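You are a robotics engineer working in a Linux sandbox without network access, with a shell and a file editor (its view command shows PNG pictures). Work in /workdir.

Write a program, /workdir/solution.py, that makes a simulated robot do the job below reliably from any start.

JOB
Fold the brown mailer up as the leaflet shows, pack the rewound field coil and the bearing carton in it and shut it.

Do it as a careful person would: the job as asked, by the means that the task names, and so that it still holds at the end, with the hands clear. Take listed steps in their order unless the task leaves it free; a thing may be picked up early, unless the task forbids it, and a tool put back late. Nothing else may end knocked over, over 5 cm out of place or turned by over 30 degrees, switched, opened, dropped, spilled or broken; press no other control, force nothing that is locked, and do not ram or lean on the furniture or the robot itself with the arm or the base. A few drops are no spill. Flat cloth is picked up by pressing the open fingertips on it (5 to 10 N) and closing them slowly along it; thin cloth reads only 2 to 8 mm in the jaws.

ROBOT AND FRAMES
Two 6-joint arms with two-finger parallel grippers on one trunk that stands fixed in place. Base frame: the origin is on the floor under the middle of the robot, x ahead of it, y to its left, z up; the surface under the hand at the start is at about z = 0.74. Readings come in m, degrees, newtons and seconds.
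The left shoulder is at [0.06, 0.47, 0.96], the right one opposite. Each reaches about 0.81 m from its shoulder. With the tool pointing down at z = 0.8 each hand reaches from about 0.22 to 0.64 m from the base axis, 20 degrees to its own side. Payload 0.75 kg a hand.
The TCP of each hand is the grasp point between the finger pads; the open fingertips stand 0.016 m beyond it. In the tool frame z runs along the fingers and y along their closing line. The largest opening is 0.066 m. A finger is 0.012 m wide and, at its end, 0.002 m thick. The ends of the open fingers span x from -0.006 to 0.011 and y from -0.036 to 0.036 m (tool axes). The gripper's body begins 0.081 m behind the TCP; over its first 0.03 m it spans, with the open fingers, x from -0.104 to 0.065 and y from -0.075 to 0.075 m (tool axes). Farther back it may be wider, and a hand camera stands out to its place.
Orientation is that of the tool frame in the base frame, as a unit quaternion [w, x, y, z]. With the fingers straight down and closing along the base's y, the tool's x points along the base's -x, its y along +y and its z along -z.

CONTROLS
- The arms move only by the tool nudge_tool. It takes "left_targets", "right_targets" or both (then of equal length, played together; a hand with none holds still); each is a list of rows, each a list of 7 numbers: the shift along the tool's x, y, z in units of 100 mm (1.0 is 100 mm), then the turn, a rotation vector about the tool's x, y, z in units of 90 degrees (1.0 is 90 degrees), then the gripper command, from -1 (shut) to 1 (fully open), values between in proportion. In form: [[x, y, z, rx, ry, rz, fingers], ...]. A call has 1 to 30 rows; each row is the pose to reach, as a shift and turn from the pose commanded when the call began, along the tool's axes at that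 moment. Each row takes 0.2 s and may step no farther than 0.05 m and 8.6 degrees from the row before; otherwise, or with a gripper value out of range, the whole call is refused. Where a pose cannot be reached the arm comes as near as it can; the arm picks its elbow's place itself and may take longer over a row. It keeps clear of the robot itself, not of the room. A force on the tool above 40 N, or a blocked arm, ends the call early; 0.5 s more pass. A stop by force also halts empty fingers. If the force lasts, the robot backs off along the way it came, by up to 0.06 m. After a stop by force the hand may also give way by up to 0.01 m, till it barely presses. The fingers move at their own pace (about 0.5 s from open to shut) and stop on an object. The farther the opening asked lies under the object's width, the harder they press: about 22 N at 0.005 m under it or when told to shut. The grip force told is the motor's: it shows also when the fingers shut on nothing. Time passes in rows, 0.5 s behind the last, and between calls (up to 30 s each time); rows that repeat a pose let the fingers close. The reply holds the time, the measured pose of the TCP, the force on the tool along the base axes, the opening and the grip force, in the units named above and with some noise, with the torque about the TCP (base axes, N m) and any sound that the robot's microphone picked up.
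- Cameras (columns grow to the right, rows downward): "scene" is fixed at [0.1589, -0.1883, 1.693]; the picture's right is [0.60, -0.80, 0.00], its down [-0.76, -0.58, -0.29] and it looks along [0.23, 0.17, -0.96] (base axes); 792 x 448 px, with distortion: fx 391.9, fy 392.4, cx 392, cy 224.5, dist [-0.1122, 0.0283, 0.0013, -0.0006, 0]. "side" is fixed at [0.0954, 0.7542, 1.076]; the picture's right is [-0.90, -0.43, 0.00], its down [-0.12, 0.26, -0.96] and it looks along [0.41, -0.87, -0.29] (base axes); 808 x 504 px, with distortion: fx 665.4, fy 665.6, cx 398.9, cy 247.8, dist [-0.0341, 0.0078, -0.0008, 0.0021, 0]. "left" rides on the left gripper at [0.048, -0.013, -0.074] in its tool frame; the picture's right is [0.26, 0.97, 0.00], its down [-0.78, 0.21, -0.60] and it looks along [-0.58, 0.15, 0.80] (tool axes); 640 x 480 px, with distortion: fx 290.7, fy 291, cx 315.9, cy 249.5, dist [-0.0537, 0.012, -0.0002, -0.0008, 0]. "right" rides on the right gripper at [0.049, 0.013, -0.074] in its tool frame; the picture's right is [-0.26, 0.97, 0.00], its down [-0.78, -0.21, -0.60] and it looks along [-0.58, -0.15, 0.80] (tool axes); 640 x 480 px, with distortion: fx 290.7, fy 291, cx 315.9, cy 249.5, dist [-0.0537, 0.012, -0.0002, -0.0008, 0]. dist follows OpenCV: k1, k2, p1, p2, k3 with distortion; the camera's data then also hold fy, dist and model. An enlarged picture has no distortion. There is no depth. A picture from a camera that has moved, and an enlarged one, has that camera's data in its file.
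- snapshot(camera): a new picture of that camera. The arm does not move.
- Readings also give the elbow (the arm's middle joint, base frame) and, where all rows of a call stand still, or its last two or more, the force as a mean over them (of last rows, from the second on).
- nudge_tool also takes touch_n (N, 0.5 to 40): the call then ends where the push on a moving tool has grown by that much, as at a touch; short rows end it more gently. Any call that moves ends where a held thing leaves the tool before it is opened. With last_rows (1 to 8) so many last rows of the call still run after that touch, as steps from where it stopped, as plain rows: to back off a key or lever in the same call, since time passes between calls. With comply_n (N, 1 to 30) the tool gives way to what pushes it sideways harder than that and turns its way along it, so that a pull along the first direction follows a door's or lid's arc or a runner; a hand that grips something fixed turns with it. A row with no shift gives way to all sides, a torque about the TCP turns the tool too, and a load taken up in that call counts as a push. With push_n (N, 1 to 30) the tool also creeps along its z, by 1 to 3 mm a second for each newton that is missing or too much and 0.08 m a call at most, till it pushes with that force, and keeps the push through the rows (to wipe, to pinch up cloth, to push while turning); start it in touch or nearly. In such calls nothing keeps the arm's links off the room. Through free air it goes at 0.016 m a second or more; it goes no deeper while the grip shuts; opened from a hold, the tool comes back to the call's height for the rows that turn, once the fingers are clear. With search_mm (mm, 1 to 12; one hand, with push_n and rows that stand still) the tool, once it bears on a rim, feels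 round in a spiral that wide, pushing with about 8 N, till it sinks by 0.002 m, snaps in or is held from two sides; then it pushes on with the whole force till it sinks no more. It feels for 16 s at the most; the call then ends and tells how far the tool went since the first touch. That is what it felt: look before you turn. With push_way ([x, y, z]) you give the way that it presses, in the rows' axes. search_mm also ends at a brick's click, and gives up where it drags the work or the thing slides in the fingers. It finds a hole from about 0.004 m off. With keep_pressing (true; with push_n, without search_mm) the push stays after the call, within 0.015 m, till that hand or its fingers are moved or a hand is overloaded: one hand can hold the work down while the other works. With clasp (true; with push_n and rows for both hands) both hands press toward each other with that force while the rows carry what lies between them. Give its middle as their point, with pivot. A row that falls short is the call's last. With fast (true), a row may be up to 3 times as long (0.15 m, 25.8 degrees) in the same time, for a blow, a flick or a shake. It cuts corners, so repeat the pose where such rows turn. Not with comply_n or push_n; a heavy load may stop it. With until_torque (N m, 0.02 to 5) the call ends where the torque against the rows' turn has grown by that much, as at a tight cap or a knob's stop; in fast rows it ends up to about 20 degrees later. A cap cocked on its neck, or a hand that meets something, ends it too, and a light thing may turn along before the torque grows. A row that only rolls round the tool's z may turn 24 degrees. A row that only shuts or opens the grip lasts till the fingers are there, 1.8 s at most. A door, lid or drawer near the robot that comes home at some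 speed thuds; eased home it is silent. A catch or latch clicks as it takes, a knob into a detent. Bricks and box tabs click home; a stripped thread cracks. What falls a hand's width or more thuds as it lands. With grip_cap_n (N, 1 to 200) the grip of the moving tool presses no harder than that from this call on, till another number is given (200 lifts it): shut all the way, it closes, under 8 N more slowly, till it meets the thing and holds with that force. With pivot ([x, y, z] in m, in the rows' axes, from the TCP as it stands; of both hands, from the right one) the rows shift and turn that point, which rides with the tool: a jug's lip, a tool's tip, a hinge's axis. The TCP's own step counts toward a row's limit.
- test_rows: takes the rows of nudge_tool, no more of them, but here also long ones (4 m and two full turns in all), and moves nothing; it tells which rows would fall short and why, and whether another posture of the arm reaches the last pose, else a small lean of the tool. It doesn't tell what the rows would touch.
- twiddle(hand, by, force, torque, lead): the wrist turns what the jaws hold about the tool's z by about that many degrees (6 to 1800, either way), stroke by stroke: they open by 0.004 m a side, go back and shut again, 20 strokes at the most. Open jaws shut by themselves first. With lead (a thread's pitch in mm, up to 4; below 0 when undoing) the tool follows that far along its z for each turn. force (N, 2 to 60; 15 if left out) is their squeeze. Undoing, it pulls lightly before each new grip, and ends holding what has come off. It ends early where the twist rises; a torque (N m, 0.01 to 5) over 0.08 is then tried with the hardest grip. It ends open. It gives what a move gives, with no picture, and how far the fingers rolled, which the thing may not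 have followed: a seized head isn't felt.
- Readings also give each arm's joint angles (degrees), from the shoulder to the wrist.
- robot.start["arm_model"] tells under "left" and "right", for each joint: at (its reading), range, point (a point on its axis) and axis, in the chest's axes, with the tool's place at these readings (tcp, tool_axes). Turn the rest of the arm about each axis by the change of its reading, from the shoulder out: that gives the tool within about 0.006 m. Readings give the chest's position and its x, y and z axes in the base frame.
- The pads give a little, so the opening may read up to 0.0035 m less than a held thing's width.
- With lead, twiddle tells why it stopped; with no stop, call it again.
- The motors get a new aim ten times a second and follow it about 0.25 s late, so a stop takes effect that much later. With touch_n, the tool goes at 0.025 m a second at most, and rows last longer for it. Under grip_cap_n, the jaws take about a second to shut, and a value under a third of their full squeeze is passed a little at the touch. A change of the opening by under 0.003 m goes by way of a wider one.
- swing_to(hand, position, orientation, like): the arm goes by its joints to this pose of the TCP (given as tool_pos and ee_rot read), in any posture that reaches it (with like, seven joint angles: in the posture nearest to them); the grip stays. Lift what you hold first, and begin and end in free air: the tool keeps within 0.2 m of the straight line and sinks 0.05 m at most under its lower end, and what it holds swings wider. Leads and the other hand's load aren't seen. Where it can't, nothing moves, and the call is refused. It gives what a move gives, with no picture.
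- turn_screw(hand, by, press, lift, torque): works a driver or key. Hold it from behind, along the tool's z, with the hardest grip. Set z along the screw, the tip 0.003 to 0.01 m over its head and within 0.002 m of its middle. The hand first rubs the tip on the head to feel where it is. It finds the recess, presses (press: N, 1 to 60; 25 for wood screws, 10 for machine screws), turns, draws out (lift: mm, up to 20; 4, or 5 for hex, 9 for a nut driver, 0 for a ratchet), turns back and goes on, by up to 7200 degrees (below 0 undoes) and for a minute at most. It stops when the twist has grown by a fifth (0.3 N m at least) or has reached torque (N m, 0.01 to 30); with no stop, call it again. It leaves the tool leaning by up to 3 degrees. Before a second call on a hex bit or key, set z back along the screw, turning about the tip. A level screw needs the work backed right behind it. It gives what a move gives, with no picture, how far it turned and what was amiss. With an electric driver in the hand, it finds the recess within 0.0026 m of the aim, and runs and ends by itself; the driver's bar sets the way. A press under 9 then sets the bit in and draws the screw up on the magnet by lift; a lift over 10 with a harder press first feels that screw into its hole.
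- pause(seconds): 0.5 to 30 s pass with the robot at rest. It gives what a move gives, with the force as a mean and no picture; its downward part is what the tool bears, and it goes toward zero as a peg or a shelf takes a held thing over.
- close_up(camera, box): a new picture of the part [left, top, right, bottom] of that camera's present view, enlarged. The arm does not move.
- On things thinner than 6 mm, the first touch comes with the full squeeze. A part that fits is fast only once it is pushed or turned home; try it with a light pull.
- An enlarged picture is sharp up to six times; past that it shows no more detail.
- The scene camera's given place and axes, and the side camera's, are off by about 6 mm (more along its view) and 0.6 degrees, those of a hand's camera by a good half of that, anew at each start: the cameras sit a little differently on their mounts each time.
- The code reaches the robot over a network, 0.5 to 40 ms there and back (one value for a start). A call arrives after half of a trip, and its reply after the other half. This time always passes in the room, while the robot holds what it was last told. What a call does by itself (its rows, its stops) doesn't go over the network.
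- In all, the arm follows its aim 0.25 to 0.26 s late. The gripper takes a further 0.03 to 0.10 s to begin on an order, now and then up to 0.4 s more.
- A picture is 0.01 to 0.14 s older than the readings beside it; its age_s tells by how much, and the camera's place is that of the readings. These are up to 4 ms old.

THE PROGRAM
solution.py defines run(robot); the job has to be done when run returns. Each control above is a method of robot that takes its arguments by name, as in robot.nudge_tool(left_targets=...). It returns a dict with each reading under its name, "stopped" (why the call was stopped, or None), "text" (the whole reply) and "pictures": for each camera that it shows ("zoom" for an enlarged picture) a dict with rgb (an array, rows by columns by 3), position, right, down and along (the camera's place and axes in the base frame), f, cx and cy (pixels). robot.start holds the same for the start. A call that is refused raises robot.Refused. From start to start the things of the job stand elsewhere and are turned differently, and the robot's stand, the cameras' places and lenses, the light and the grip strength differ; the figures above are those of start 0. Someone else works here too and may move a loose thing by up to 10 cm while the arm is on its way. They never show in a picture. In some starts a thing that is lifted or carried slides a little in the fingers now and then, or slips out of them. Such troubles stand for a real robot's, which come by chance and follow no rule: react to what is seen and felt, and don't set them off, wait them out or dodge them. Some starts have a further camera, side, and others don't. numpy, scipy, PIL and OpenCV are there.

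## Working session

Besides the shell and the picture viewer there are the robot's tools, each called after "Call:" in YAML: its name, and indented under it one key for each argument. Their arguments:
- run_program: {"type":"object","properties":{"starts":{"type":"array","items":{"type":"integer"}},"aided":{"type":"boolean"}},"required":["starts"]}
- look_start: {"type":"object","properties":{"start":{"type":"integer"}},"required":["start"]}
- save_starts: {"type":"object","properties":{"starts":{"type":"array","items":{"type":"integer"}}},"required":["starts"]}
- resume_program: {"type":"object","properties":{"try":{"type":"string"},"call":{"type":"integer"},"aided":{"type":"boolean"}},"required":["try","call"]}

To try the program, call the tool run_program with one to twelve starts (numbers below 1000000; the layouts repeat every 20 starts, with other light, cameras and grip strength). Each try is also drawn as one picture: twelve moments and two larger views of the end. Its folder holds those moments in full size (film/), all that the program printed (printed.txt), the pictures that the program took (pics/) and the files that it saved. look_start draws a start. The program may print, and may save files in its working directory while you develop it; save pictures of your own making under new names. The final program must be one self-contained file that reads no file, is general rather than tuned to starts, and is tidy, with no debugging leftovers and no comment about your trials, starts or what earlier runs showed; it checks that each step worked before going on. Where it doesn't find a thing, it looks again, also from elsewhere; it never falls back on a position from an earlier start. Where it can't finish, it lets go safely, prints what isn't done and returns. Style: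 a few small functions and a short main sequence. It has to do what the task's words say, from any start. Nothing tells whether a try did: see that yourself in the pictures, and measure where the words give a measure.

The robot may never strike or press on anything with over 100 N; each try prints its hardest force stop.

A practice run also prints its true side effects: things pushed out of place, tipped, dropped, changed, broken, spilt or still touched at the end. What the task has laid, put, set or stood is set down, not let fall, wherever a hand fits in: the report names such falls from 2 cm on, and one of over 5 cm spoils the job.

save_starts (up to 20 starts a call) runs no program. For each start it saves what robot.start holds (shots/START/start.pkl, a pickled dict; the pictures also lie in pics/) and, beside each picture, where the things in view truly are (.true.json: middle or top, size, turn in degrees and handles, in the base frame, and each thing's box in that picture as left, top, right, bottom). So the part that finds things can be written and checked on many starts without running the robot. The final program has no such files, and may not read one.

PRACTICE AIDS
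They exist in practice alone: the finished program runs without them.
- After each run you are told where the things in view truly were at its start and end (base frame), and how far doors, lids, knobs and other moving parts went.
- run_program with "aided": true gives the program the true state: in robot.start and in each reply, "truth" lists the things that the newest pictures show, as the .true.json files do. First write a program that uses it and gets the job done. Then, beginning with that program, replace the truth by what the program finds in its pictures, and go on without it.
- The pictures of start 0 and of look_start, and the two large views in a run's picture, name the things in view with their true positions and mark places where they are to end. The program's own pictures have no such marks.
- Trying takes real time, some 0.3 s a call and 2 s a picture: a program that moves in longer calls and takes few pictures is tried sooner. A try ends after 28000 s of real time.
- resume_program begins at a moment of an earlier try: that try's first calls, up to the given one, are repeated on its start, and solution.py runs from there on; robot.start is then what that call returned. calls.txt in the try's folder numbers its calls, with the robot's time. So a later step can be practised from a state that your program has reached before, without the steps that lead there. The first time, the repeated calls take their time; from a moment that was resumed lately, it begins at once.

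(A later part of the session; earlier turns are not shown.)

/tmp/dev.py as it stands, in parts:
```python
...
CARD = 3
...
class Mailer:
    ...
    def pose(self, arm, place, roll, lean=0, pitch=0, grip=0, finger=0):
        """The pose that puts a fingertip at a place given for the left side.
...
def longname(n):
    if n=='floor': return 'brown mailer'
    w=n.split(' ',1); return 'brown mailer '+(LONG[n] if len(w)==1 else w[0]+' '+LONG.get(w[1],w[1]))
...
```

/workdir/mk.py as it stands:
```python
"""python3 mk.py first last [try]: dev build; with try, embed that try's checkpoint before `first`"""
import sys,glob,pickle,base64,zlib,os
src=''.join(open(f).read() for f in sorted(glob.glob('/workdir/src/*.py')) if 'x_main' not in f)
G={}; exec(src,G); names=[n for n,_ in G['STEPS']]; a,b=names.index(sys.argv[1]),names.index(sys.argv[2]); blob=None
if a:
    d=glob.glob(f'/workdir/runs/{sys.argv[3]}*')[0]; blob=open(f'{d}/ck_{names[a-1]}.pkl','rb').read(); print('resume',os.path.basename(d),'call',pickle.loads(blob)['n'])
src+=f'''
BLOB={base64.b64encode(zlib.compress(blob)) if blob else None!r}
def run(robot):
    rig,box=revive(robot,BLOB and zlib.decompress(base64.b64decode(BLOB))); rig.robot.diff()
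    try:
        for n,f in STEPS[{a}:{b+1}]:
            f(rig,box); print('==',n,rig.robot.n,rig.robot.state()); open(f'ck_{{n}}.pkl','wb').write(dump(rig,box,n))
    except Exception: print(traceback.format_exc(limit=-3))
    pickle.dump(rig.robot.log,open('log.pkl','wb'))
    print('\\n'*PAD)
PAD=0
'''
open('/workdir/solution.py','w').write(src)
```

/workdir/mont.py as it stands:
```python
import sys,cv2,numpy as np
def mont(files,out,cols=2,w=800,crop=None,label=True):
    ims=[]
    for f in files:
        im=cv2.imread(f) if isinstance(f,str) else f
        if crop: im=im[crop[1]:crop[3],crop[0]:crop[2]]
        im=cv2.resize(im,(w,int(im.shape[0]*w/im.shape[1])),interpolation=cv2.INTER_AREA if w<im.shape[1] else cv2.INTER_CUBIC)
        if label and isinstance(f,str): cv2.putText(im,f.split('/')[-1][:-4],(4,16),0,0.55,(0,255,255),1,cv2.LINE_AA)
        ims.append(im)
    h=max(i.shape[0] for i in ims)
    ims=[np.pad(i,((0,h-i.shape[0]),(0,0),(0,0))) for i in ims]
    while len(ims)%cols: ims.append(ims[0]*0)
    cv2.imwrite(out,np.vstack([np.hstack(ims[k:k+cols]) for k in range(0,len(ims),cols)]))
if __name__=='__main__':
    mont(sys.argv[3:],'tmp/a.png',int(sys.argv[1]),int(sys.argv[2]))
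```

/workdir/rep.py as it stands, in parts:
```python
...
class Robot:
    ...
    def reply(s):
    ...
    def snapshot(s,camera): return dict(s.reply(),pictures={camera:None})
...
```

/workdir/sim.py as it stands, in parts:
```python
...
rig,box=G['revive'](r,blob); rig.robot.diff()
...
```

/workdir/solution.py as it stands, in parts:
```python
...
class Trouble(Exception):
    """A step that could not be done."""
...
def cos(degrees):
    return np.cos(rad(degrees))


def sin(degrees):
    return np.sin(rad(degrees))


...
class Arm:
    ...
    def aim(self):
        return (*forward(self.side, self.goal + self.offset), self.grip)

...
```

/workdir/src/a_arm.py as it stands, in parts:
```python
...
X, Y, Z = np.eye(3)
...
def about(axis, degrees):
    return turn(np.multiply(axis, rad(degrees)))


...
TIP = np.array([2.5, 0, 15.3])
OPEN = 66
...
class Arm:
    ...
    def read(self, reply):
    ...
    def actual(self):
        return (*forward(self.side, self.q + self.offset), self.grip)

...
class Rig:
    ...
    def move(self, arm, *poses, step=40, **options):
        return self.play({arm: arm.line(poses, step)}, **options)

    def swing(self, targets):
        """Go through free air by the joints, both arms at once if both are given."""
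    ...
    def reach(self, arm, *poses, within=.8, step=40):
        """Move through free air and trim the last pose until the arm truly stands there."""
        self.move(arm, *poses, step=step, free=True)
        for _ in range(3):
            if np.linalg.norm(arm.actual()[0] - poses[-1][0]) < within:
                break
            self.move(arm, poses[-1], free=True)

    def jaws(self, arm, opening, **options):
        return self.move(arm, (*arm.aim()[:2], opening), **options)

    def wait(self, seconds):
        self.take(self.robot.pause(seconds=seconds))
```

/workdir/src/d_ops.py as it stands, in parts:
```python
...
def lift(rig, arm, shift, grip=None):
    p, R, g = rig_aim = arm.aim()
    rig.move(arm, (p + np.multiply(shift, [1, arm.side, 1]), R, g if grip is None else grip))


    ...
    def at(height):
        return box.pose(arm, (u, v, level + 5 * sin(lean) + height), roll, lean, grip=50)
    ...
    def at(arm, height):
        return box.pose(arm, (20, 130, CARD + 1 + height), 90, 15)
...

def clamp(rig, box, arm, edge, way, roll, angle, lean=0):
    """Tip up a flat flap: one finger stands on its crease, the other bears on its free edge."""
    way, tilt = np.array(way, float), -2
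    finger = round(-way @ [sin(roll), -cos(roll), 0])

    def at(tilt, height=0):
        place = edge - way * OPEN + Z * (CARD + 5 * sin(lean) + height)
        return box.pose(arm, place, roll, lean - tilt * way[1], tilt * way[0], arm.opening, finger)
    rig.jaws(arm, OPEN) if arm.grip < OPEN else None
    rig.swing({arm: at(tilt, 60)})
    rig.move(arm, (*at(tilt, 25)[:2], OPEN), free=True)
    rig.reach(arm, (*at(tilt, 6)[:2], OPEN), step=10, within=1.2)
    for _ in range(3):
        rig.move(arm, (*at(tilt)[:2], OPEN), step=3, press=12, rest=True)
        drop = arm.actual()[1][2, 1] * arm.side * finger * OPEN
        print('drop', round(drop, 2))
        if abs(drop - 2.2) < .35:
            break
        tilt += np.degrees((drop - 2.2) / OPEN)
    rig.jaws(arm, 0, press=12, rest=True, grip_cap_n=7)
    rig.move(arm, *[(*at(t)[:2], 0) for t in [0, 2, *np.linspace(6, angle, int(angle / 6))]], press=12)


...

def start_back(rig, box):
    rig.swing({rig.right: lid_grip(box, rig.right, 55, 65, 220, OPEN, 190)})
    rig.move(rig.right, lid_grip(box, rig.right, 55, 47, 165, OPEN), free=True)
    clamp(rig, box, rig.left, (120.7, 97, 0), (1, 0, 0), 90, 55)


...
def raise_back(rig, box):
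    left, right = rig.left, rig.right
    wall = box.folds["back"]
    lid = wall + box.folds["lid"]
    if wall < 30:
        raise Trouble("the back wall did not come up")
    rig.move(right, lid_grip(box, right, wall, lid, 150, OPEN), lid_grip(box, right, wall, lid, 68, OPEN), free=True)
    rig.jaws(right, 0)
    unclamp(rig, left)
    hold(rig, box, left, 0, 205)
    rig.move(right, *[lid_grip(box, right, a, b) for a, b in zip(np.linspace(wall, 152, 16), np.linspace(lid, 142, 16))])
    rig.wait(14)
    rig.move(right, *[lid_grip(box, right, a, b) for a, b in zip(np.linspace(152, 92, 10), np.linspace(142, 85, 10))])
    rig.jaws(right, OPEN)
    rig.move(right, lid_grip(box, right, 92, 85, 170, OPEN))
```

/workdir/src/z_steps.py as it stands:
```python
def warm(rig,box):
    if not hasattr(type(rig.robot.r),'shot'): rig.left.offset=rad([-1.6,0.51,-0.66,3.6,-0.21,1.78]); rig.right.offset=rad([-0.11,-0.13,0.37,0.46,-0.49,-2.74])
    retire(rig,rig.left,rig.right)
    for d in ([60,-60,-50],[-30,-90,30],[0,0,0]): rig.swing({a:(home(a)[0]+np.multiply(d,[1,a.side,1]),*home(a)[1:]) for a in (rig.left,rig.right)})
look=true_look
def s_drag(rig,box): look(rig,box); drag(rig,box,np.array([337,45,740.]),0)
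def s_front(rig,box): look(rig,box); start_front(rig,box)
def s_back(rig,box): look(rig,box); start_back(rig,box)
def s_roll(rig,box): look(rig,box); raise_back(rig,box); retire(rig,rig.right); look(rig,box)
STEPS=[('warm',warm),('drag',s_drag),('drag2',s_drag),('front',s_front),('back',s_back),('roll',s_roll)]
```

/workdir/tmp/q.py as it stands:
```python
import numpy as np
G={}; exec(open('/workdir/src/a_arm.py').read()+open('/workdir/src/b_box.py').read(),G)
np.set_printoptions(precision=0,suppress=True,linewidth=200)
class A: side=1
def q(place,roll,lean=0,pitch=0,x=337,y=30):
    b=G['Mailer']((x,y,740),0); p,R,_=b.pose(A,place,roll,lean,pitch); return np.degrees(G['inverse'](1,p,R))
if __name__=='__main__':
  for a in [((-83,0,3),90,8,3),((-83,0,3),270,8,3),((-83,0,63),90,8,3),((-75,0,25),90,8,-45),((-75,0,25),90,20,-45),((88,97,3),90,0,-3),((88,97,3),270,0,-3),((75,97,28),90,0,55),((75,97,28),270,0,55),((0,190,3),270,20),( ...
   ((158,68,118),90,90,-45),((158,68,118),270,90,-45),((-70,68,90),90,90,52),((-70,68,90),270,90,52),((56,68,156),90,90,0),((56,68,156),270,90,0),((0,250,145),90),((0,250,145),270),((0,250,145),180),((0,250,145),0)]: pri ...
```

Call:
resume_program:
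  try: "018_start0"
  call: 11
  aided: true

```text
start 0: the program ran to its end; ended at 57 s after 30 calls; force stops 1, the hardest at 40 N; side effects: none; picture: runs/019_start0/film.png
truly, at the start (base frame, m): brown mailer middle [0.349, 0.038, 0.741], turned -70.0 degrees; rewound field coil middle [0.471, -0.202, 0.748], turned -18.0 degrees; brown mailer inside top [0.353, 0.039, 0.743], turned -70.0 degrees; bearing carton middle [0.356, -0.248, 0.748], turned -115.0 degrees; brown mailer right inner wall middle [0.417, -0.144, 0.741], turned to 0.0 degrees (shut 90.0, open 0.0); brown mailer right wall top middle [0.405, -0.112, 0.741], turned to 0.0 degrees (shut 90.0, open 0.0); brown mailer right front ear middle [0.308, -0.1, 0.741], turned to -0.0 degrees (shut 90.0, open 0.0); brown mailer right outer wall middle [0.393, -0.08, 0.741], turned to -0.0 degrees (shut 90.0, open 0.0); brown mailer left outer wall middle [0.306, 0.155, 0.741], turned to -0.0 degrees (shut 90.0, open 0.0); brown mailer left back ear middle [0.391, 0.176, 0.741], turned to 0.0 degrees (shut 90.0, open 0.0); brown mailer left wall top middle [0.294, 0.188, 0.741], turned to 0.0 degrees (shut 90.0, open 0.0); brown mailer back wall middle [0.432, 0.068, 0.741], turned to -0.0 degrees (shut 90.0, open 0.0); brown mailer left front ear middle [0.228, 0.115, 0.741], turned to -0.0 degrees (shut 90.0, open 0.0); brown mailer front wall middle [0.267, 0.007, 0.741], turned to 0.0 degrees (shut 90.0, open 0.0); brown mailer left inner wall middle [0.282, 0.22, 0.741], turned to 0.0 degrees (shut 90.0, open 0.0); brown mailer right back ear middle [0.47, -0.04, 0.741], turned to 0.0 degrees (shut 90.0, open 0.0)
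truly, at the end (base frame, m): brown mailer middle [0.345, 0.05, 0.742], turned -89.0 degrees; rewound field coil middle [0.471, -0.202, 0.748], turned -18.0 degrees; brown mailer inside top [0.349, 0.05, 0.743], turned -89.0 degrees; bearing carton middle [0.356, -0.248, 0.748], turned -115.0 degrees; brown mailer left back ear middle [0.43, 0.166, 0.742], turned to 0.4 degrees (shut 90.0, open 0.0); brown mailer left outer wall middle [0.343, 0.175, 0.741], turned to -0.0 degrees (shut 90.0, open 0.0); brown mailer left wall top middle [0.342, 0.21, 0.742], turned to 0.4 degrees (shut 90.0, open 0.0); brown mailer left inner wall middle [0.342, 0.244, 0.742], turned to 0.0 degrees (shut 90.0, open 0.0); brown mailer back wall middle [0.433, 0.052, 0.741], turned to 0.0 degrees (shut 90.0, open 0.0); brown mailer left lid wing middle [0.518, 0.158, 0.742], turned to 0.2 degrees (shut 90.0, open 0.0); brown mailer left front ear middle [0.256, 0.163, 0.742], turned to 0.6 degrees (shut 90.0, open 0.0); brown mailer right lid wing middle [0.522, -0.052, 0.742], turned to 0.0 degrees (shut 90.0, open 0.0); brown mailer right back ear middle [0.434, -0.063, 0.742], turned to 0.1 degrees (shut 90.0, open 0.0); brown mailer lid middle [0.519, 0.053, 0.742], turned to 0.0 degrees (shut 90.0, open 0.0); brown mailer front wall middle [0.257, 0.048, 0.742], turned to 0.7 degrees (shut 90.0, open 0.0); brown mailer right inner wall middle [0.348, -0.144, 0.742], turned to -0.1 degrees (shut 90.0, open 0.0)
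truly, parts that move: brown mailer right inner wall turns from 90 (shut) to 0 (open) degrees: 0 at the start, -0.1 to 0 on the way, -0.1 at the end; brown mailer right wall top turns from 90 (shut) to 0 (open) degrees: 0 at the start, 0 to 0.6 on the way, 0.2 at the end; brown mailer right front ear turns from 90 (shut) to 0 (open) degrees: -0 at the start, -0 to 0.2 on the way, 0.2 at the end; brown mailer right outer wall turns from 90 (shut) to 0 (open) degrees: -0 at the start, -0 to 0.4 on the way, 0.2 at the end; brown mailer left outer wall turns from 90 (shut) to 0 (open) degrees: -0 at the start, -0.1 to 0.8 on the way, -0 at the end; brown mailer left back ear turns from 90 (shut) to 0 (open) degrees: 0 at the start, 0 to 0.4 on the way, 0.4 at the end; brown mailer left wall top turns from 90 (shut) to 0 (open) degrees: 0 at the start, 0 to 0.7 on the way, 0.4 at the end; brown mailer back wall turns from 90 (shut) to 0 (open) degrees: -0 at the start, -0 to -0 on the way, 0 at the end
0.7,0.9) op0.2 | 
15 t21 L3 tip(18,132,5.0) e(-1.9,2.0,1.0) op0.1 R3 tip(20,-133,4.9) e(0.1,-2.5,0.9) op0.2 | at=(350,40,0,h4,t0)
16 t22 L3 tip(19,133,5.2) e(-0.8,2.8,1.2) op0.1 R3 tip(18,-129,5.0) e(-1.8,1.1,1.0) op0.2 | rt=1 at=(342,45,0,h2,t0)
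17 t24 L4 tip(22,130,64.5) e(1.9,0.3,0.5) op0.1 R4 tip(22,-133,60.7) e(1.8,-3.1,-3.3) op0.2 | at=(342,45,1,h2,t0)
18 t25 L5 tip(12,227,147.5) e(-0.9,-0.9,2.8) op66.1 R5 tip(14,-279,144.0) e(0.7,-1.6,-0.7) op66.0 | 
== drag2 18 lt=1 rt=1 at=(342,45,1,h2,t0)
20 t28 L8 tip(-81,-2,62.7) e(-0.3,-1.6,0.2) op66.1 | 
21 t28 L2 tip(-82,1,28.3) e(-0.6,1.0,0.7) op66.1 | 
22 t30 L3 tip(-80,1,8.6) e(1.2,0.8,0.0) op66.1 | 
23 t30 L2 tip(-81,1,7.5) e(0.1,0.7,-1.1) op66.1 | 
24 t31 L2 tip(-81,1,7.3) e(0.1,0.9,-1.2) op66.1 | 
25 t32 L2 tip(-79,-0,9.3) e(1.8,-0.4,0.8) op66.1 | 
26 t34 L3 tip(-81,3,2.8) e(0.2,3.3,0.3) op65.7 | at=(342,46,0,h2,t0)
drop 2.46
27 t34 L2 tip(-80,3,2.9) e(1.2,2.6,0.4) op63.4 | at=(342,45,0,h2,t0)
28 t37 L9 tip(-61,9,15.5) e(8.4,7.7,-9.7) op33.2 | lt=0 rt=0 at=(341,50,0,h1,t0)
STOP 29 stopped in row 1 (left hand): the force on the tool passed its limit at 40 N (the readings are from after the stop); the commanded pose is now the measured one []
29 t38 L1 tip(-67,8,24.9) e(2.7,6.8,-0.8) op56.0 | F=1 lfe=1 lo=1 at=(343,50,1,h1,t0)
30 t39 L3 tip(-45,10,119.7) e(1.8,-0.3,2.8) op65.9 | lo=0
== front 30 F=1 lfe=1 at=(343,50,1,h1,t0)
32 t46 R30 tip(173,-222,218.8) e(-0.2,-1.8,-6.4) op66.0 | 
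33 t47 R4 tip(153,-163,116.6) e(-2.5,2.3,-3.8) op66.0 | 
34 t49 L7 tip(89,97,64.1) e(1.3,0.7,2.3) op65.9 | 
35 t50 L3 tip(89,95,29.3) e(1.3,-1.7,2.5) op65.9 | 
36 t51 L3 tip(86,98,7.5) e(-1.3,0.7,-0.4) op65.9 | 
37 t52 L2 tip(88,96,7.6) e(-0.0,-0.7,-0.3) op65.9 | 
38 t53 L3 tip(87,99,2.3) e(-0.7,1.4,0.4) op65.9 | 
drop 2.18
39 t54 L2 tip(86,98,2.3) e(-1.4,1.1,0.4) op63.9 | 
40 t57 L11 tip(61,107,12.5) e(-11.1,9.7,-15.9) op19.4 | at=(345,50,1,h1,t0)
== back 40 F=1 lfe=1 at=(345,50,1,h1,t0)
Traceback (most recent call last):
  File "solution.py", line 503, in run
    f(rig,box); print('==',n,rig.robot.n,rig.robot.state()); open(f'ck_{n}.pkl','wb').write(dump(rig,box,n))
    ~^^^^^^^^^
  File "solution.py", line 495, in s_roll
    def s_roll(rig,box): look(rig,box); raise_back(rig,box); retire(rig,rig.right); look(rig,box)
                                        ~~~~~~~~~~^^^^^^^^^
  File "solution.py", line 420, in raise_back
    raise Trouble("the back wall did not come up")
<run_path>.Trouble: the back wall did not come up
```

```bash
cd /workdir && python3 - <<'E'
s=open('/workdir/src/d_ops.py').read()
s=s.replace("""    rig.move(arm, *[(*at(t)[:2], 0) for t in [0, 2, *np.linspace(6, angle, int(angle / 6))]], press=12)
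""","""    for t in (0, 2, 5, 9, 14, 20, 27, 35):
        rig.move(arm, (*at(t)[:2], 0), press=12)
        print('  grip', rig.reply['left_grip_force'], 'A', np.round(about(Z, -box.heading) @ (arm.actual()[0] + arm.actual()[1] @ (TIP + Y * finger * arm.opening / 2) - box.origin), 1), 'B', np.round(about(Z, -box.heading) @ (arm.actual()[0] + arm.actual()[1] @ (TIP - Y * finger * arm.opening / 2) - box.origin), 1))
        if t in (0, 5): zoom(rig, box, 'side', edge - way * 25, 55)
        if arm.opening < 45: break
""")
open('/workdir/src/d_ops.py','w').write(s)
open('/workdir/src/y_dev.py','a').write('''
SIDE={}
def zoom(rig,box,cam,P,r):
    if hasattr(type(rig.robot.r),'shot'): return
    if cam not in SIDE: SIDE[cam]=rig.robot.snapshot(camera=cam)['pictures'][cam]
    c=SIDE[cam]; X=box.origin+about(Z,box.heading)@np.array(P,float)-1000*np.array(c['position']); z=X@c['along']; x=X@c['right']/z*c['f']+c['cx']; y=X@c['down']/z*c['f']+c['cy']; k=r*c['f']/z
    H,W=c['rgb'].shape[:2]; rig.robot.close_up(camera=cam,box=[int(max(0,x-k*W/H)),int(max(0,y-k)),int(min(W,x+k*W/H)),int(min(H,y+k))])
''')
s=open('/workdir/src/z_steps.py').read()
s=s.replace("def s_back(rig,box): look(rig,box); start_back(rig,box)","def s_back(rig,box): look(rig,box); clamp(rig, box, rig.left, (120.7, 97, 0), (1, 0, 0), 90, 55)")
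open('/workdir/src/z_steps.py','w').write(s)
E
python3 mk.py back back 019
```

```text
resume 019_start0 call 30
```

Call:
resume_program:
  try: "019_start0"
  call: 30
  aided: true

```text
start 0: the program ran to its end; ended at 52 s after 15 calls; force stops 1, the hardest at 40 N; side effects: none; picture: runs/020_start0/film.png
truly, at the start (base frame, m): brown mailer middle [0.349, 0.038, 0.741], turned -70.0 degrees; rewound field coil middle [0.471, -0.202, 0.748], turned -18.0 degrees; brown mailer inside top [0.353, 0.039, 0.743], turned -70.0 degrees; bearing carton middle [0.356, -0.248, 0.748], turned -115.0 degrees; brown mailer right inner wall middle [0.417, -0.144, 0.741], turned to 0.0 degrees (shut 90.0, open 0.0); brown mailer right wall top middle [0.405, -0.112, 0.741], turned to 0.0 degrees (shut 90.0, open 0.0); brown mailer right front ear middle [0.308, -0.1, 0.741], turned to -0.0 degrees (shut 90.0, open 0.0); brown mailer right outer wall middle [0.393, -0.08, 0.741], turned to -0.0 degrees (shut 90.0, open 0.0); brown mailer left outer wall middle [0.306, 0.155, 0.741], turned to -0.0 degrees (shut 90.0, open 0.0); brown mailer left back ear middle [0.391, 0.176, 0.741], turned to 0.0 degrees (shut 90.0, open 0.0); brown mailer left wall top middle [0.294, 0.188, 0.741], turned to 0.0 degrees (shut 90.0, open 0.0); brown mailer back wall middle [0.432, 0.068, 0.741], turned to -0.0 degrees (shut 90.0, open 0.0); brown mailer left front ear middle [0.228, 0.115, 0.741], turned to -0.0 degrees (shut 90.0, open 0.0); brown mailer front wall middle [0.267, 0.007, 0.741], turned to 0.0 degrees (shut 90.0, open 0.0); brown mailer left inner wall middle [0.282, 0.22, 0.741], turned to 0.0 degrees (shut 90.0, open 0.0); brown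 mailer right back ear middle [0.47, -0.04, 0.741], turned to 0.0 degrees (shut 90.0, open 0.0)
truly, at the end (base frame, m): brown mailer middle [0.347, 0.05, 0.742], turned -90.0 degrees; rewound field coil middle [0.471, -0.202, 0.748], turned -18.0 degrees; brown mailer inside top [0.351, 0.05, 0.743], turned -90.0 degrees; bearing carton middle [0.356, -0.248, 0.748], turned -115.0 degrees; brown mailer left back ear middle [0.433, 0.165, 0.742], turned to 0.4 degrees (shut 90.0, open 0.0); brown mailer left outer wall middle [0.346, 0.175, 0.742], turned to 0.0 degrees (shut 90.0, open 0.0); brown mailer left wall top middle [0.346, 0.21, 0.742], turned to 0.3 degrees (shut 90.0, open 0.0); brown mailer back wall middle [0.435, 0.051, 0.741], turned to 0.0 degrees (shut 90.0, open 0.0); brown mailer left lid wing middle [0.521, 0.156, 0.742], turned to 0.3 degrees (shut 90.0, open 0.0); brown mailer left inner wall middle [0.345, 0.244, 0.742], turned to -0.0 degrees (shut 90.0, open 0.0); brown mailer lid middle [0.522, 0.051, 0.742], turned to -0.0 degrees (shut 90.0, open 0.0); brown mailer left front ear middle [0.259, 0.164, 0.742], turned to 0.7 degrees (shut 90.0, open 0.0); brown mailer right inner wall middle [0.349, -0.144, 0.742], turned to -0.1 degrees (shut 90.0, open 0.0); brown mailer front wall middle [0.259, 0.049, 0.742], turned to 0.5 degrees (shut 90.0, open 0.0); brown mailer right wall top middle [0.348, -0.11, 0.742], turned to 0.1 degrees (shut 90.0, open 0.0); yellow pilot lamp middle [0.37, 0.351, 0.763], turned -90.0 degrees
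truly, parts that move: brown mailer right inner wall turns from 90 (shut) to 0 (open) degrees: 0 at the start, -0.1 to 0 on the way, -0.1 at the end; brown mailer right wall top turns from 90 (shut) to 0 (open) degrees: 0 at the start, 0 to 0.6 on the way, 0.1 at the end; brown mailer right front ear turns from 90 (shut) to 0 (open) degrees: -0 at the start, -0 to 0.5 on the way, 0.5 at the end; brown mailer right outer wall turns from 90 (shut) to 0 (open) degrees: -0 at the start, -0.1 to 0.3 on the way, 0.3 at the end; brown mailer left outer wall turns from 90 (shut) to 0 (open) degrees: -0 at the start, -0.1 to 0.8 on the way, 0 at the end; brown mailer left back ear turns from 90 (shut) to 0 (open) degrees: 0 at the start, 0 to 0.5 on the way, 0.4 at the end; brown mailer left wall top turns from 90 (shut) to 0 (open) degrees: 0 at the start, 0 to 0.7 on the way, 0.3 at the end; brown mailer back wall turns from 90 (shut) to 0 (open) degrees: -0 at the start, -0 to 2.1 on the way, 0 at the end
32 t41 L7 tip(92,97,63.7) e(4.1,-0.3,1.8) op65.8 | F=0 at=(345,50,1,h1,t0)
33 t42 L3 tip(89,97,31.3) e(0.9,-0.2,4.5) op65.8 | 
34 t43 L3 tip(87,98,6.6) e(-0.3,0.8,-1.2) op65.8 | 
35 t44 L2 tip(87,97,6.7) e(-0.2,0.3,-1.1) op65.8 | 
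36 t45 L2 tip(88,96,8.3) e(0.1,-1.0,0.4) op65.8 | 
37 t46 L3 tip(86,98,2.0) e(-1.2,1.0,0.1) op65.9 | at=(344,50,1,h1,t0)
drop 2.56
38 t47 L2 tip(86,98,2.2) e(-1.4,0.9,0.2) op65.9 | 
drop 2.29
39 t48 L2 tip(86,98,2.3) e(-1.8,0.8,0.3) op64.9 | 
40 t49 L1 tip(86,98,3.6) e(-1.2,0.9,0.6) op64.9 | B=2
  grip 6.0 A [53.5 98.2  3.6] B [118.4  97.7   3.6]
43 t51 L1 tip(81,97,4.3) e(-6.4,-0.4,0.2) op48.5 | B=0 at=(346,50,0,h1,t0)
  grip 0.4 A [56.4 97.1  3.6] B [104.9  96.3   5. ]
44 t52 L1 tip(75,97,5.0) e(-3.8,-0.2,-0.2) op33.7 | at=(347,50,1,h0,t0)
  grip 0.1 A [58.1 96.9  3.6] B [91.7 96.9  6.3]
== back 45 lfe=1 at=(347,50,1,h0,t0)
```

```bash
cd /workdir && ls runs/020_start0/pics; python3 mont.py 2 900 runs/020_start0/pics/*zoom.png
```

```text
040_scene.json
040_scene.png
051_side.json
051_side.png
052_zoom.json
052_zoom.png
056_zoom.json
056_zoom.png
```

View /workdir/tmp/a.png

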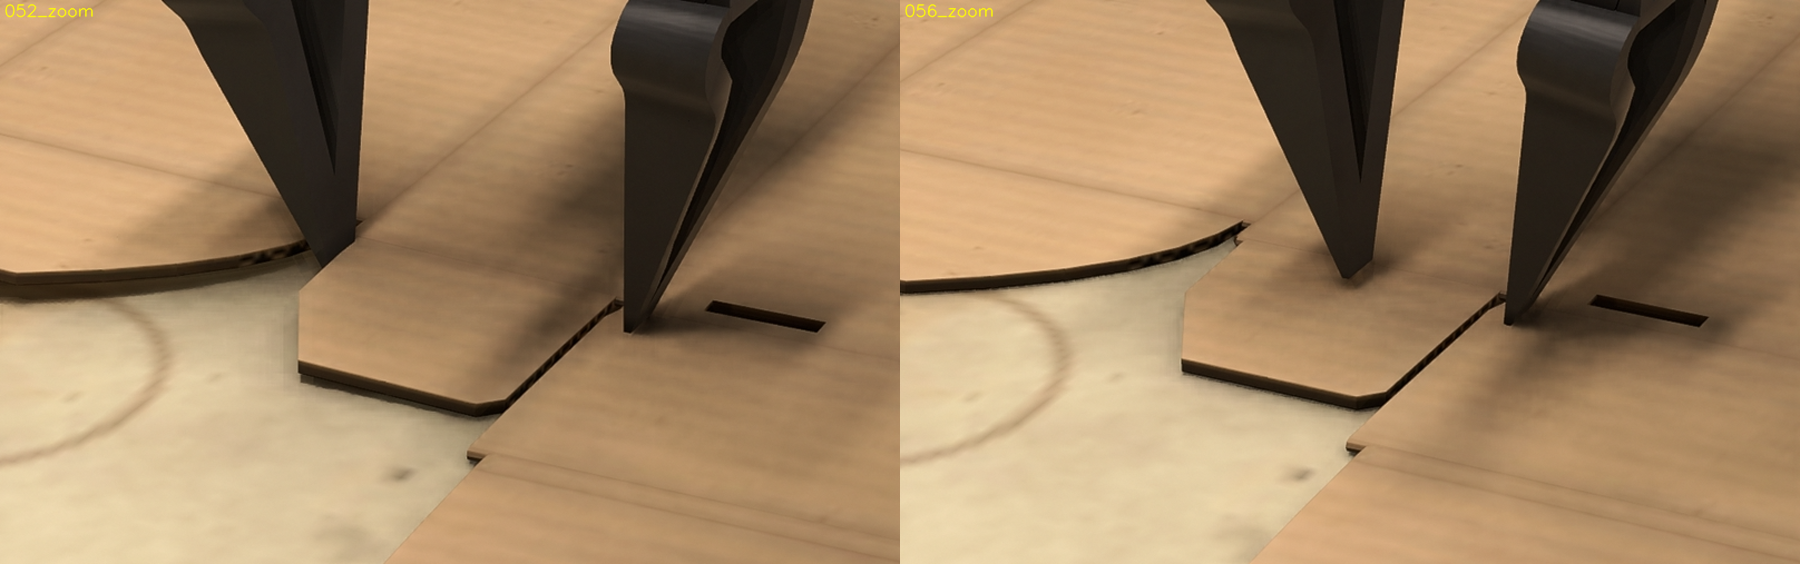

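```bash
cd /workdir && cat >> src/z_steps.py <<'E'
def x_clamp(rig,box):
    global VERBOSE
    VERBOSE=0; arm=rig.left; spy=rig.robot
    def trial(edge,way,name,cap,press,tilts,pauses):
        look(rig,box); way=np.array(way,float); finger=round(-way@[1,0,0]); tilt=-2.1
        def at(tilt,height=0,g=None):
            return (*box.pose(arm,edge-way*OPEN+Z*(CARD+height),90,0,tilt*way[0],arm.opening,finger)[:2],OPEN if g is None else g)
        def rep(tag):
            R=arm.actual()[1]; return f"{tag}:{np.degrees(-R[2,1]*finger):.1f}/{spy.now[longname(name)]['now']:.1f}/{arm.opening:.1f}/{rig.reply['left_grip_force']:.0f}"
        rig.swing({arm:at(tilt,25)}); rig.reach(arm,at(tilt,6),step=10,within=1.2)
        rig.move(arm,at(tilt),step=3,press=10,rest=True); o=[rep('down')]
        rig.jaws(arm,0,press=10,rest=True,grip_cap_n=4); o.append(rep('shut'))
        rig.move(arm,at(-3.6,g=0),press=press,rest=True); o.append(rep('deep'))
        for k,t in enumerate(tilts):
            rig.move(arm,at(t,g=0),press=press,grip_cap_n=cap); o.append(rep(t))
            if arm.opening<48: break
        else:
            for k in range(pauses):
                rig.wait(.5); o.append(rep('p'))
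                if arm.opening<48: break
        print(name,cap,press,*o)
        p,R,g=arm.actual(); rig.move(arm,(p+Z*25,R,0)); rig.move(arm,(p+Z*30,R,OPEN),grip_cap_n=200)
    trial((120.7,97,0),(1,0,0),'back',7,12,[3],8)
    trial((120.7,97,0),(1,0,0),'back',14,20,[3],8)
    trial((120.7,97,0),(1,0,0),'back',3.5,10,[3],8)
    trial((120.7,97,0),(1,0,0),'back',10,16,[30],6)
    trial((-114,0,0),(-1,0,0),'front',10,16,[30],6)
STEPS=STEPS[:4]+[('x',x_clamp)]
E
python3 mk.py x x 019
```

```text
resume 019_start0 call 30
```

Call:
resume_program:
  try: "019_start0"
  call: 30
  aided: true

```text
start 0: the program ran to its end; ended at 126 s after 85 calls; force stops 0; side effects: none; picture: runs/021_start0/film.png
truly, at the start (base frame, m): brown mailer middle [0.349, 0.038, 0.741], turned -70.0 degrees; rewound field coil middle [0.471, -0.202, 0.748], turned -18.0 degrees; brown mailer inside top [0.353, 0.039, 0.743], turned -70.0 degrees; bearing carton middle [0.356, -0.248, 0.748], turned -115.0 degrees; brown mailer right inner wall middle [0.417, -0.144, 0.741], turned to 0.0 degrees (shut 90.0, open 0.0); brown mailer right wall top middle [0.405, -0.112, 0.741], turned to 0.0 degrees (shut 90.0, open 0.0); brown mailer right front ear middle [0.308, -0.1, 0.741], turned to -0.0 degrees (shut 90.0, open 0.0); brown mailer right outer wall middle [0.393, -0.08, 0.741], turned to -0.0 degrees (shut 90.0, open 0.0); brown mailer left outer wall middle [0.306, 0.155, 0.741], turned to -0.0 degrees (shut 90.0, open 0.0); brown mailer left back ear middle [0.391, 0.176, 0.741], turned to 0.0 degrees (shut 90.0, open 0.0); brown mailer left wall top middle [0.294, 0.188, 0.741], turned to 0.0 degrees (shut 90.0, open 0.0); brown mailer back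 wall middle [0.432, 0.068, 0.741], turned to -0.0 degrees (shut 90.0, open 0.0); brown mailer left front ear middle [0.228, 0.115, 0.741], turned to -0.0 degrees (shut 90.0, open 0.0); brown mailer front wall middle [0.267, 0.007, 0.741], turned to 0.0 degrees (shut 90.0, open 0.0); brown mailer left inner wall middle [0.282, 0.22, 0.741], turned to 0.0 degrees (shut 90.0, open 0.0); brown mailer right back ear middle [0.47, -0.04, 0.741], turned to 0.0 degrees (shut 90.0, open 0.0)
truly, at the end (base frame, m): brown mailer middle [0.358, 0.046, 0.741], turned -83.0 degrees; rewound field coil middle [0.471, -0.202, 0.748], turned -18.0 degrees; brown mailer inside top [0.362, 0.047, 0.743], turned -83.0 degrees; bearing carton middle [0.356, -0.248, 0.748], turned -115.0 degrees; brown mailer front wall middle [0.272, 0.035, 0.747], turned to 10.3 degrees (shut 90.0, open 0.0); brown mailer right front ear middle [0.287, -0.079, 0.747], turned to 0.6 degrees (shut 90.0, open 0.0); brown mailer left front ear middle [0.259, 0.15, 0.747], turned to 0.5 degrees (shut 90.0, open 0.0); brown mailer right outer wall middle [0.374, -0.078, 0.742], turned to 0.3 degrees (shut 90.0, open 0.0); brown mailer left outer wall middle [0.343, 0.17, 0.742], turned to 0.1 degrees (shut 90.0, open 0.0); brown mailer back wall middle [0.446, 0.057, 0.742], turned to 0.0 degrees (shut 90.0, open 0.0); brown mailer right wall top middle [0.378, -0.113, 0.742], turned to 0.4 degrees (shut 90.0, open 0.0); brown mailer right inner wall middle [0.382, -0.147, 0.743], turned to 0.3 degrees (shut 90.0, open 0.0); brown mailer left wall top middle [0.339, 0.205, 0.742], turned to 0.4 degrees (shut 90.0, open 0.0); brown mailer right back ear middle [0.458, -0.058, 0.742], turned to 0.9 degrees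 (shut 90.0, open 0.0); brown mailer left back ear middle [0.43, 0.171, 0.742], turned to 1.1 degrees (shut 90.0, open 0.0); brown mailer left inner wall middle [0.335, 0.239, 0.742], turned to 0.1 degrees (shut 90.0, open 0.0)
truly, parts that move: brown mailer right inner wall turns from 90 (shut) to 0 (open) degrees: 0 at the start, -0.1 to 0.3 on the way, 0.3 at the end; brown mailer right wall top turns from 90 (shut) to 0 (open) degrees: 0 at the start, 0 to 0.4 on the way, 0.4 at the end; brown mailer right front ear turns from 90 (shut) to 0 (open) degrees: -0 at the start, -0 to 0.6 on the way, 0.6 at the end; brown mailer right outer wall turns from 90 (shut) to 0 (open) degrees: -0 at the start, -0 to 0.6 on the way, 0.3 at the end; brown mailer left outer wall turns from 90 (shut) to 0 (open) degrees: -0 at the start, -3.4 to 2.5 on the way, 0.1 at the end; brown mailer left back ear turns from 90 (shut) to 0 (open) degrees: 0 at the start, -2 to 3.7 on the way, 1.1 at the end; brown mailer left wall top turns from 90 (shut) to 0 (open) degrees: 0 at the start, 0 to 0.4 on the way, 0.4 at the end; brown mailer back wall turns from 90 (shut) to 0 (open) degrees: -0 at the start, -1.1 to 5.9 on the way, 0 at the end
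back 7 12 down:-2.2/0.0/65.9/0 shut:-2.2/0.1/65.5/4 deep:-2.8/0.0/59.2/3 3:3.1/5.5/58.4/6 p:3.2/5.6/58.4/6 p:3.2/5.6/58.4/6 p:3.2/5.6/58.4/6 p:3.2/5.6/58.4/5 p:3.2/5.6/58.4/6 p:3.2/5.6/58.0/6 p:3.2/5.6/58.0/6 p:3.2/5.6/58.0/6
back 14 20 down:-2.2/0.0/65.9/0 shut:-2.1/0.0/64.3/3 deep:-2.6/0.0/64.4/3 3:2.7/5.7/63.7/12 p:2.7/5.7/63.7/12 p:2.7/5.7/63.7/12 p:2.9/5.9/63.7/12 p:2.9/5.9/63.7/12 p:2.9/5.9/63.7/12 p:3.0/5.9/63.7/12 p:3.0/5.9/63.7/12 p:3.0/5.9/63.3/12
back 3.5 10 down:-2.3/0.0/66.3/0 shut:-2.2/0.0/64.6/3 deep:-2.9/0.0/56.7/4 3:2.7/3.6/56.8/3 p:3.0/3.8/56.8/3 p:3.0/3.8/56.8/4 p:3.0/3.8/56.8/4 p:3.0/3.8/56.8/4 p:3.0/3.8/56.8/3 p:3.0/3.8/56.8/3 p:3.0/3.8/56.8/3 p:3.0/3.8/56.8/4
STOP 95 stopped in row 5 (left hand): the held thing left the tool; the commanded pose is now the measured one []
back 10 16 down:-1.9/-1.1/62.5/0 shut:-1.7/-0.6/56.9/5 deep:-2.3/-0.6/56.8/5 30:20.5/-0.3/36.0/0
front 10 16 down:-2.2/0.3/65.5/0 shut:-2.3/0.3/62.0/4 deep:-3.1/0.0/51.7/3 30:23.6/26.7/49.0/11 p:23.7/26.7/49.0/10 p:23.7/26.7/49.0/10 p:23.7/26.7/49.0/11 p:23.7/26.7/49.0/11 p:23.7/26.7/48.9/11 p:23.7/26.7/48.9/10
== x 115 F=10 lbe=1 rfe=1 rbe=1 at=(358,46,0,h7,t0)
```

```bash
cd /workdir
python3 - <<'E'
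s=open('/workdir/src/d_ops.py').read()
a=s.index('def clamp'); b=s.index('def start_back')
s=s[:a]+'''def clamp(rig, box, arm, edge, way, roll, angle):
    """Tip up a flat flap: one finger stands on its crease, the other bears on its free edge.

    The outer finger closes while it hovers just over the table, and is then seated on the table
    to get hold of the whole edge. Returns the pose from which the jaws can be opened.
    """
    way = np.array(way, float)
    finger, heel = round(-way @ [sin(roll), -cos(roll), 0]), edge - way * OPEN + Z * CARD

    def at(tilt, height=0, grip=0):
        return (*box.pose(arm, heel + Z * height, roll, -tilt * way[1], tilt * way[0], grip or arm.opening, finger)[:2], grip)
    rig.swing({arm: at(-2.1, 50, OPEN)})
    rig.reach(arm, at(-2.1, 25, OPEN), at(-2.1, 6, OPEN), step=12, within=1.4)
    rig.move(arm, at(-2.1, 0, OPEN), step=3, press=10, rest=True)
    rig.jaws(arm, 0, press=10, rest=True, grip_cap_n=4)
    rig.move(arm, at(-3.6), press=20, rest=True)
    rig.move(arm, at(3), press=20, grip_cap_n=12)
    heel += way * np.clip(way @ about(Z, -box.heading) @ (arm.actual()[0] - arm.aim()[0]) * [1, arm.side][int(way[1])], -2, 2) * 0
    if arm.opening > 45:
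        rig.move(arm, *[at(tilt) for tilt in np.linspace(9, angle, int(angle / 6))], press=15)
    if arm.opening < 42:
        lift(rig, arm, (0, 0, 60))
        raise Trouble("the edge of a flap slipped from the fingers")
    return at(angle, 1, min(arm.opening + 7, OPEN))


def unclamp(rig, arm, pose):
    p, R, grip = pose
    rig.move(arm, pose, pose, (p + 8 * Z, R, grip), (p - 25 * R[:, 2] + 60 * Z, R, grip), grip_cap_n=200)


def start_front(rig, box):
    unclamp(rig, rig.left, clamp(rig, box, rig.left, (-114, 0, 0), (-1, 0, 0), 90, 38))


'''+s[b:]
s=s.replace("    heel += way * np.clip(way @ about(Z, -box.heading) @ (arm.actual()[0] - arm.aim()[0]) * [1, arm.side][int(way[1])], -2, 2) * 0\n","")
s=s.replace("    clamp(rig, box, rig.left, (120.7, 97, 0), (1, 0, 0), 90, 55)","    rig.loose = clamp(rig, box, rig.left, (120.7, 97, 0), (1, 0, 0), 90, 50)").replace("unclamp(rig, left)","unclamp(rig, left, rig.loose)")
open('/workdir/src/d_ops.py','w').write(s)
s=open('/workdir/src/z_steps.py').read()
s=s[:s.index('def x_clamp')].replace("clamp(rig, box, rig.left, (120.7, 97, 0), (1, 0, 0), 90, 55)","start_back(rig,box)")
open('/workdir/src/z_steps.py','w').write(s)
E
python3 - <<'E'
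import sys; sys.path.insert(0,'/workdir/tmp')
from q import *
for y in (10,30,50):
  for x in (337,350): print(x,y,q((-73,0,22),90,0,-38,x,y))
E
python3 mk.py front roll 019
```

```text
337 10 [-54.  63.  49. -30.  92.  41.]
350 10 [-53.  65.  45. -30.  95.  41.]
337 30 [-53.  59.  58. -29.  89.  45.]
350 30 [-52.  61.  54. -29.  91.  44.]
337 50 [-51.  55.  65. -29.  86.  47.]
350 50 [-50.  57.  61. -28.  88.  47.]
resume 019_start0 call 18
```

Call:
resume_program:
  try: "019_start0"
  call: 18
  aided: true

```text
start 0: the program ran to its end; ended at 60 s after 23 calls; force stops 0; side effects: none; picture: runs/022_start0/film.png
truly, at the start (base frame, m): brown mailer middle [0.349, 0.038, 0.741], turned -70.0 degrees; rewound field coil middle [0.471, -0.202, 0.748], turned -18.0 degrees; brown mailer inside top [0.353, 0.039, 0.743], turned -70.0 degrees; bearing carton middle [0.356, -0.248, 0.748], turned -115.0 degrees; brown mailer right inner wall middle [0.417, -0.144, 0.741], turned to 0.0 degrees (shut 90.0, open 0.0); brown mailer right wall top middle [0.405, -0.112, 0.741], turned to 0.0 degrees (shut 90.0, open 0.0); brown mailer right front ear middle [0.308, -0.1, 0.741], turned to -0.0 degrees (shut 90.0, open 0.0); brown mailer right outer wall middle [0.393, -0.08, 0.741], turned to -0.0 degrees (shut 90.0, open 0.0); brown mailer left outer wall middle [0.306, 0.155, 0.741], turned to -0.0 degrees (shut 90.0, open 0.0); brown mailer left back ear middle [0.391, 0.176, 0.741], turned to 0.0 degrees (shut 90.0, open 0.0); brown mailer left wall top middle [0.294, 0.188, 0.741], turned to 0.0 degrees (shut 90.0, open 0.0); brown mailer back wall middle [0.432, 0.068, 0.741], turned to -0.0 degrees (shut 90.0, open 0.0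); brown mailer left front ear middle [0.228, 0.115, 0.741], turned to -0.0 degrees (shut 90.0, open 0.0); brown mailer front wall middle [0.267, 0.007, 0.741], turned to 0.0 degrees (shut 90.0, open 0.0); brown mailer left inner wall middle [0.282, 0.22, 0.741], turned to 0.0 degrees (shut 90.0, open 0.0); brown mailer right back ear middle [0.47, -0.04, 0.741], turned to 0.0 degrees (shut 90.0, open 0.0)
truly, at the end (base frame, m): brown mailer middle [0.356, 0.042, 0.742], turned -89.0 degrees; rewound field coil middle [0.471, -0.202, 0.748], turned -18.0 degrees; brown mailer inside top [0.36, 0.042, 0.743], turned -89.0 degrees; bearing carton middle [0.356, -0.248, 0.748], turned -115.0 degrees; brown mailer left back ear middle [0.441, 0.158, 0.742], turned to 0.8 degrees (shut 90.0, open 0.0); brown mailer left outer wall middle [0.354, 0.167, 0.741], turned to -0.0 degrees (shut 90.0, open 0.0); brown mailer left wall top middle [0.354, 0.202, 0.742], turned to 0.6 degrees (shut 90.0, open 0.0); brown mailer back wall middle [0.444, 0.043, 0.742], turned to 0.0 degrees (shut 90.0, open 0.0); brown mailer right lid wing middle [0.532, -0.061, 0.742], turned to 0.0 degrees (shut 90.0, open 0.0); brown mailer right back ear middle [0.444, -0.071, 0.742], turned to 0.0 degrees (shut 90.0, open 0.0); brown mailer left lid wing middle [0.529, 0.15, 0.742], turned to 0.0 degrees (shut 90.0, open 0.0); brown mailer left inner wall middle [0.353, 0.236, 0.742], turned to -0.0 degrees (shut 90.0, open 0.0); brown mailer left front ear middle [0.268, 0.156, 0.748], turned to 0.0 degrees (shut 90.0, open 0.0); brown mailer lid middle [0.53, 0.045, 0.742], turned to -0.1 degrees (shut 90.0, open 0.0); brown mailer right inner wall middle [0.359, -0.152, 0.742], turned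 to -0.0 degrees (shut 90.0, open 0.0); brown mailer right wall top middle [0.358, -0.118, 0.742], turned to 0.4 degrees (shut 90.0, open 0.0)
truly, parts that move: brown mailer right inner wall turns from 90 (shut) to 0 (open) degrees: 0 at the start, 0 to 0 on the way, -0 at the end; brown mailer right wall top turns from 90 (shut) to 0 (open) degrees: 0 at the start, 0 to 0.6 on the way, 0.4 at the end; brown mailer right front ear turns from 90 (shut) to 0 (open) degrees: -0 at the start, -0 to -0 on the way, 0 at the end; brown mailer right outer wall turns from 90 (shut) to 0 (open) degrees: -0 at the start, -0.1 to 0.6 on the way, 0.2 at the end; brown mailer left outer wall turns from 90 (shut) to 0 (open) degrees: -0 at the start, -0.1 to 0.3 on the way, -0 at the end; brown mailer left back ear turns from 90 (shut) to 0 (open) degrees: 0 at the start, 0 to 1 on the way, 0.8 at the end; brown mailer left wall top turns from 90 (shut) to 0 (open) degrees: 0 at the start, 0 to 0.7 on the way, 0.6 at the end; brown mailer back wall turns from 90 (shut) to 0 (open) degrees: -0 at the start, -0.1 to 5.7 on the way, 0 at the end
20 t28 L8 tip(-82,-2,52.2) e(-1.0,-1.7,0.4) op65.7 | at=(343,45,0,h2,t0)
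21 t29 L6 tip(-80,1,6.6) e(1.5,1.0,-1.2) op65.7 | 
22 t30 L2 tip(-79,1,6.6) e(2.0,1.0,-1.2) op65.7 | 
23 t31 L2 tip(-80,1,6.0) e(0.6,1.2,-1.8) op65.7 | 
24 t32 L2 tip(-80,-2,7.4) e(0.6,-1.5,-0.4) op65.7 | 
25 t33 L3 tip(-81,2,2.1) e(-0.1,1.6,0.3) op65.5 | 
26 t35 L2 tip(-80,2,2.4) e(1.1,1.6,0.6) op62.7 | rt=0
27 t36 L2 tip(-84,1,2.3) e(-4.6,0.8,1.2) op53.8 | 
28 t37 L1 tip(-84,0,4.5) e(-8.9,0.0,0.1) op51.0 | F=5 at=(342,45,1,h1,t0)
29 t39 L6 tip(-73,-0,18.1) e(-5.9,-1.2,0.1) op50.5 | F=35 ro=1 at=(348,42,0,h-1,t0)
30 t41 L5 tip(-54,-1,97.4) e(1.4,-1.0,-4.0) op57.2 | F=12 ro=0 at=(352,42,1,h-1,t0)
== front 30 F=12 lt=1 at=(352,42,1,h-1,t0)
32 t47 R30 tip(174,-221,224.5) e(0.7,-1.2,-0.7) op66.1 | 
33 t49 R4 tip(153,-162,119.0) e(-2.8,2.6,-1.3) op66.1 | 
34 t50 L6 tip(87,101,48.3) e(-0.9,3.5,-3.5) op66.1 | 
35 t52 L6 tip(87,98,7.8) e(-0.8,0.7,0.0) op66.1 | 
36 t53 L3 tip(86,99,2.1) e(-1.2,1.8,0.3) op66.1 | 
37 t54 L2 tip(86,98,2.2) e(-1.6,1.2,0.3) op64.4 | 
38 t56 L2 tip(87,99,2.1) e(0.0,1.6,1.1) op62.6 | 
39 t56 L1 tip(87,99,5.1) e(0.9,2.2,0.4) op61.8 | B=6 lbe=1 at=(352,41,1,h-1,t0)
40 t59 L8 tip(61,107,6.6) e(-12.7,9.5,-19.2) op4.3 | B=0 at=(356,42,1,h1,t0)
41 t60 L3 tip(73,95,85.9) e(-1.2,-1.5,-0.7) op0.1 | 
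Traceback (most recent call last):
  File "solution.py", line 501, in s_back
    def s_back(rig,box): look(rig,box); start_back(rig,box)
                                        ~~~~~~~~~~^^^^^^^^^
  File "solution.py", line 406, in start_back
    rig.loose = clamp(rig, box, rig.left, (120.7, 97, 0), (1, 0, 0), 90, 50)
                ~~~~~^^^^^^^^^^^^^^^^^^^^^^^^^^^^^^^^^^^^^^^^^^^^^^^^^^^^^^^
  File "solution.py", line 390, in clamp
    raise Trouble("the edge of a flap slipped from the fingers")
<run_path>.Trouble: the edge of a flap slipped from the fingers
```

```bash
cd /workdir && cp src/d_ops.py tmp/d_ops.bak && python3 - <<'E'
s=open('/workdir/src/d_ops.py').read()
s=s.replace("""        rig.move(arm, *[at(tilt) for tilt in np.linspace(9, angle, int(angle / 6))], press=15)
""","""        for t in (7, 11, 16, 22, 28, 35, 42, 50):
            rig.move(arm, at(t), press=15); R = arm.actual()[1]
            print('  tilt', np.degrees(np.arcsin(-R[2, 1] * finger)).round(1), 'grip', rig.reply['left_grip_force'], 'A', np.round(about(Z, -box.heading) @ (arm.actual()[0] + arm.actual()[1] @ (TIP + Y * finger * arm.opening / 2) - box.origin), 1), rig.reply['left_contact_force'], rig.reply['left_torque'])
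            zoom(rig, box, 'side', edge - way * 15 + Z * t * .5, 48)
            if arm.opening < 45: break
""")
open('/workdir/src/d_ops.py','w').write(s)
E
python3 mk.py back back 022; cp tmp/d_ops.bak src/d_ops.py
```

```text
resume 022_start0 call 30
```

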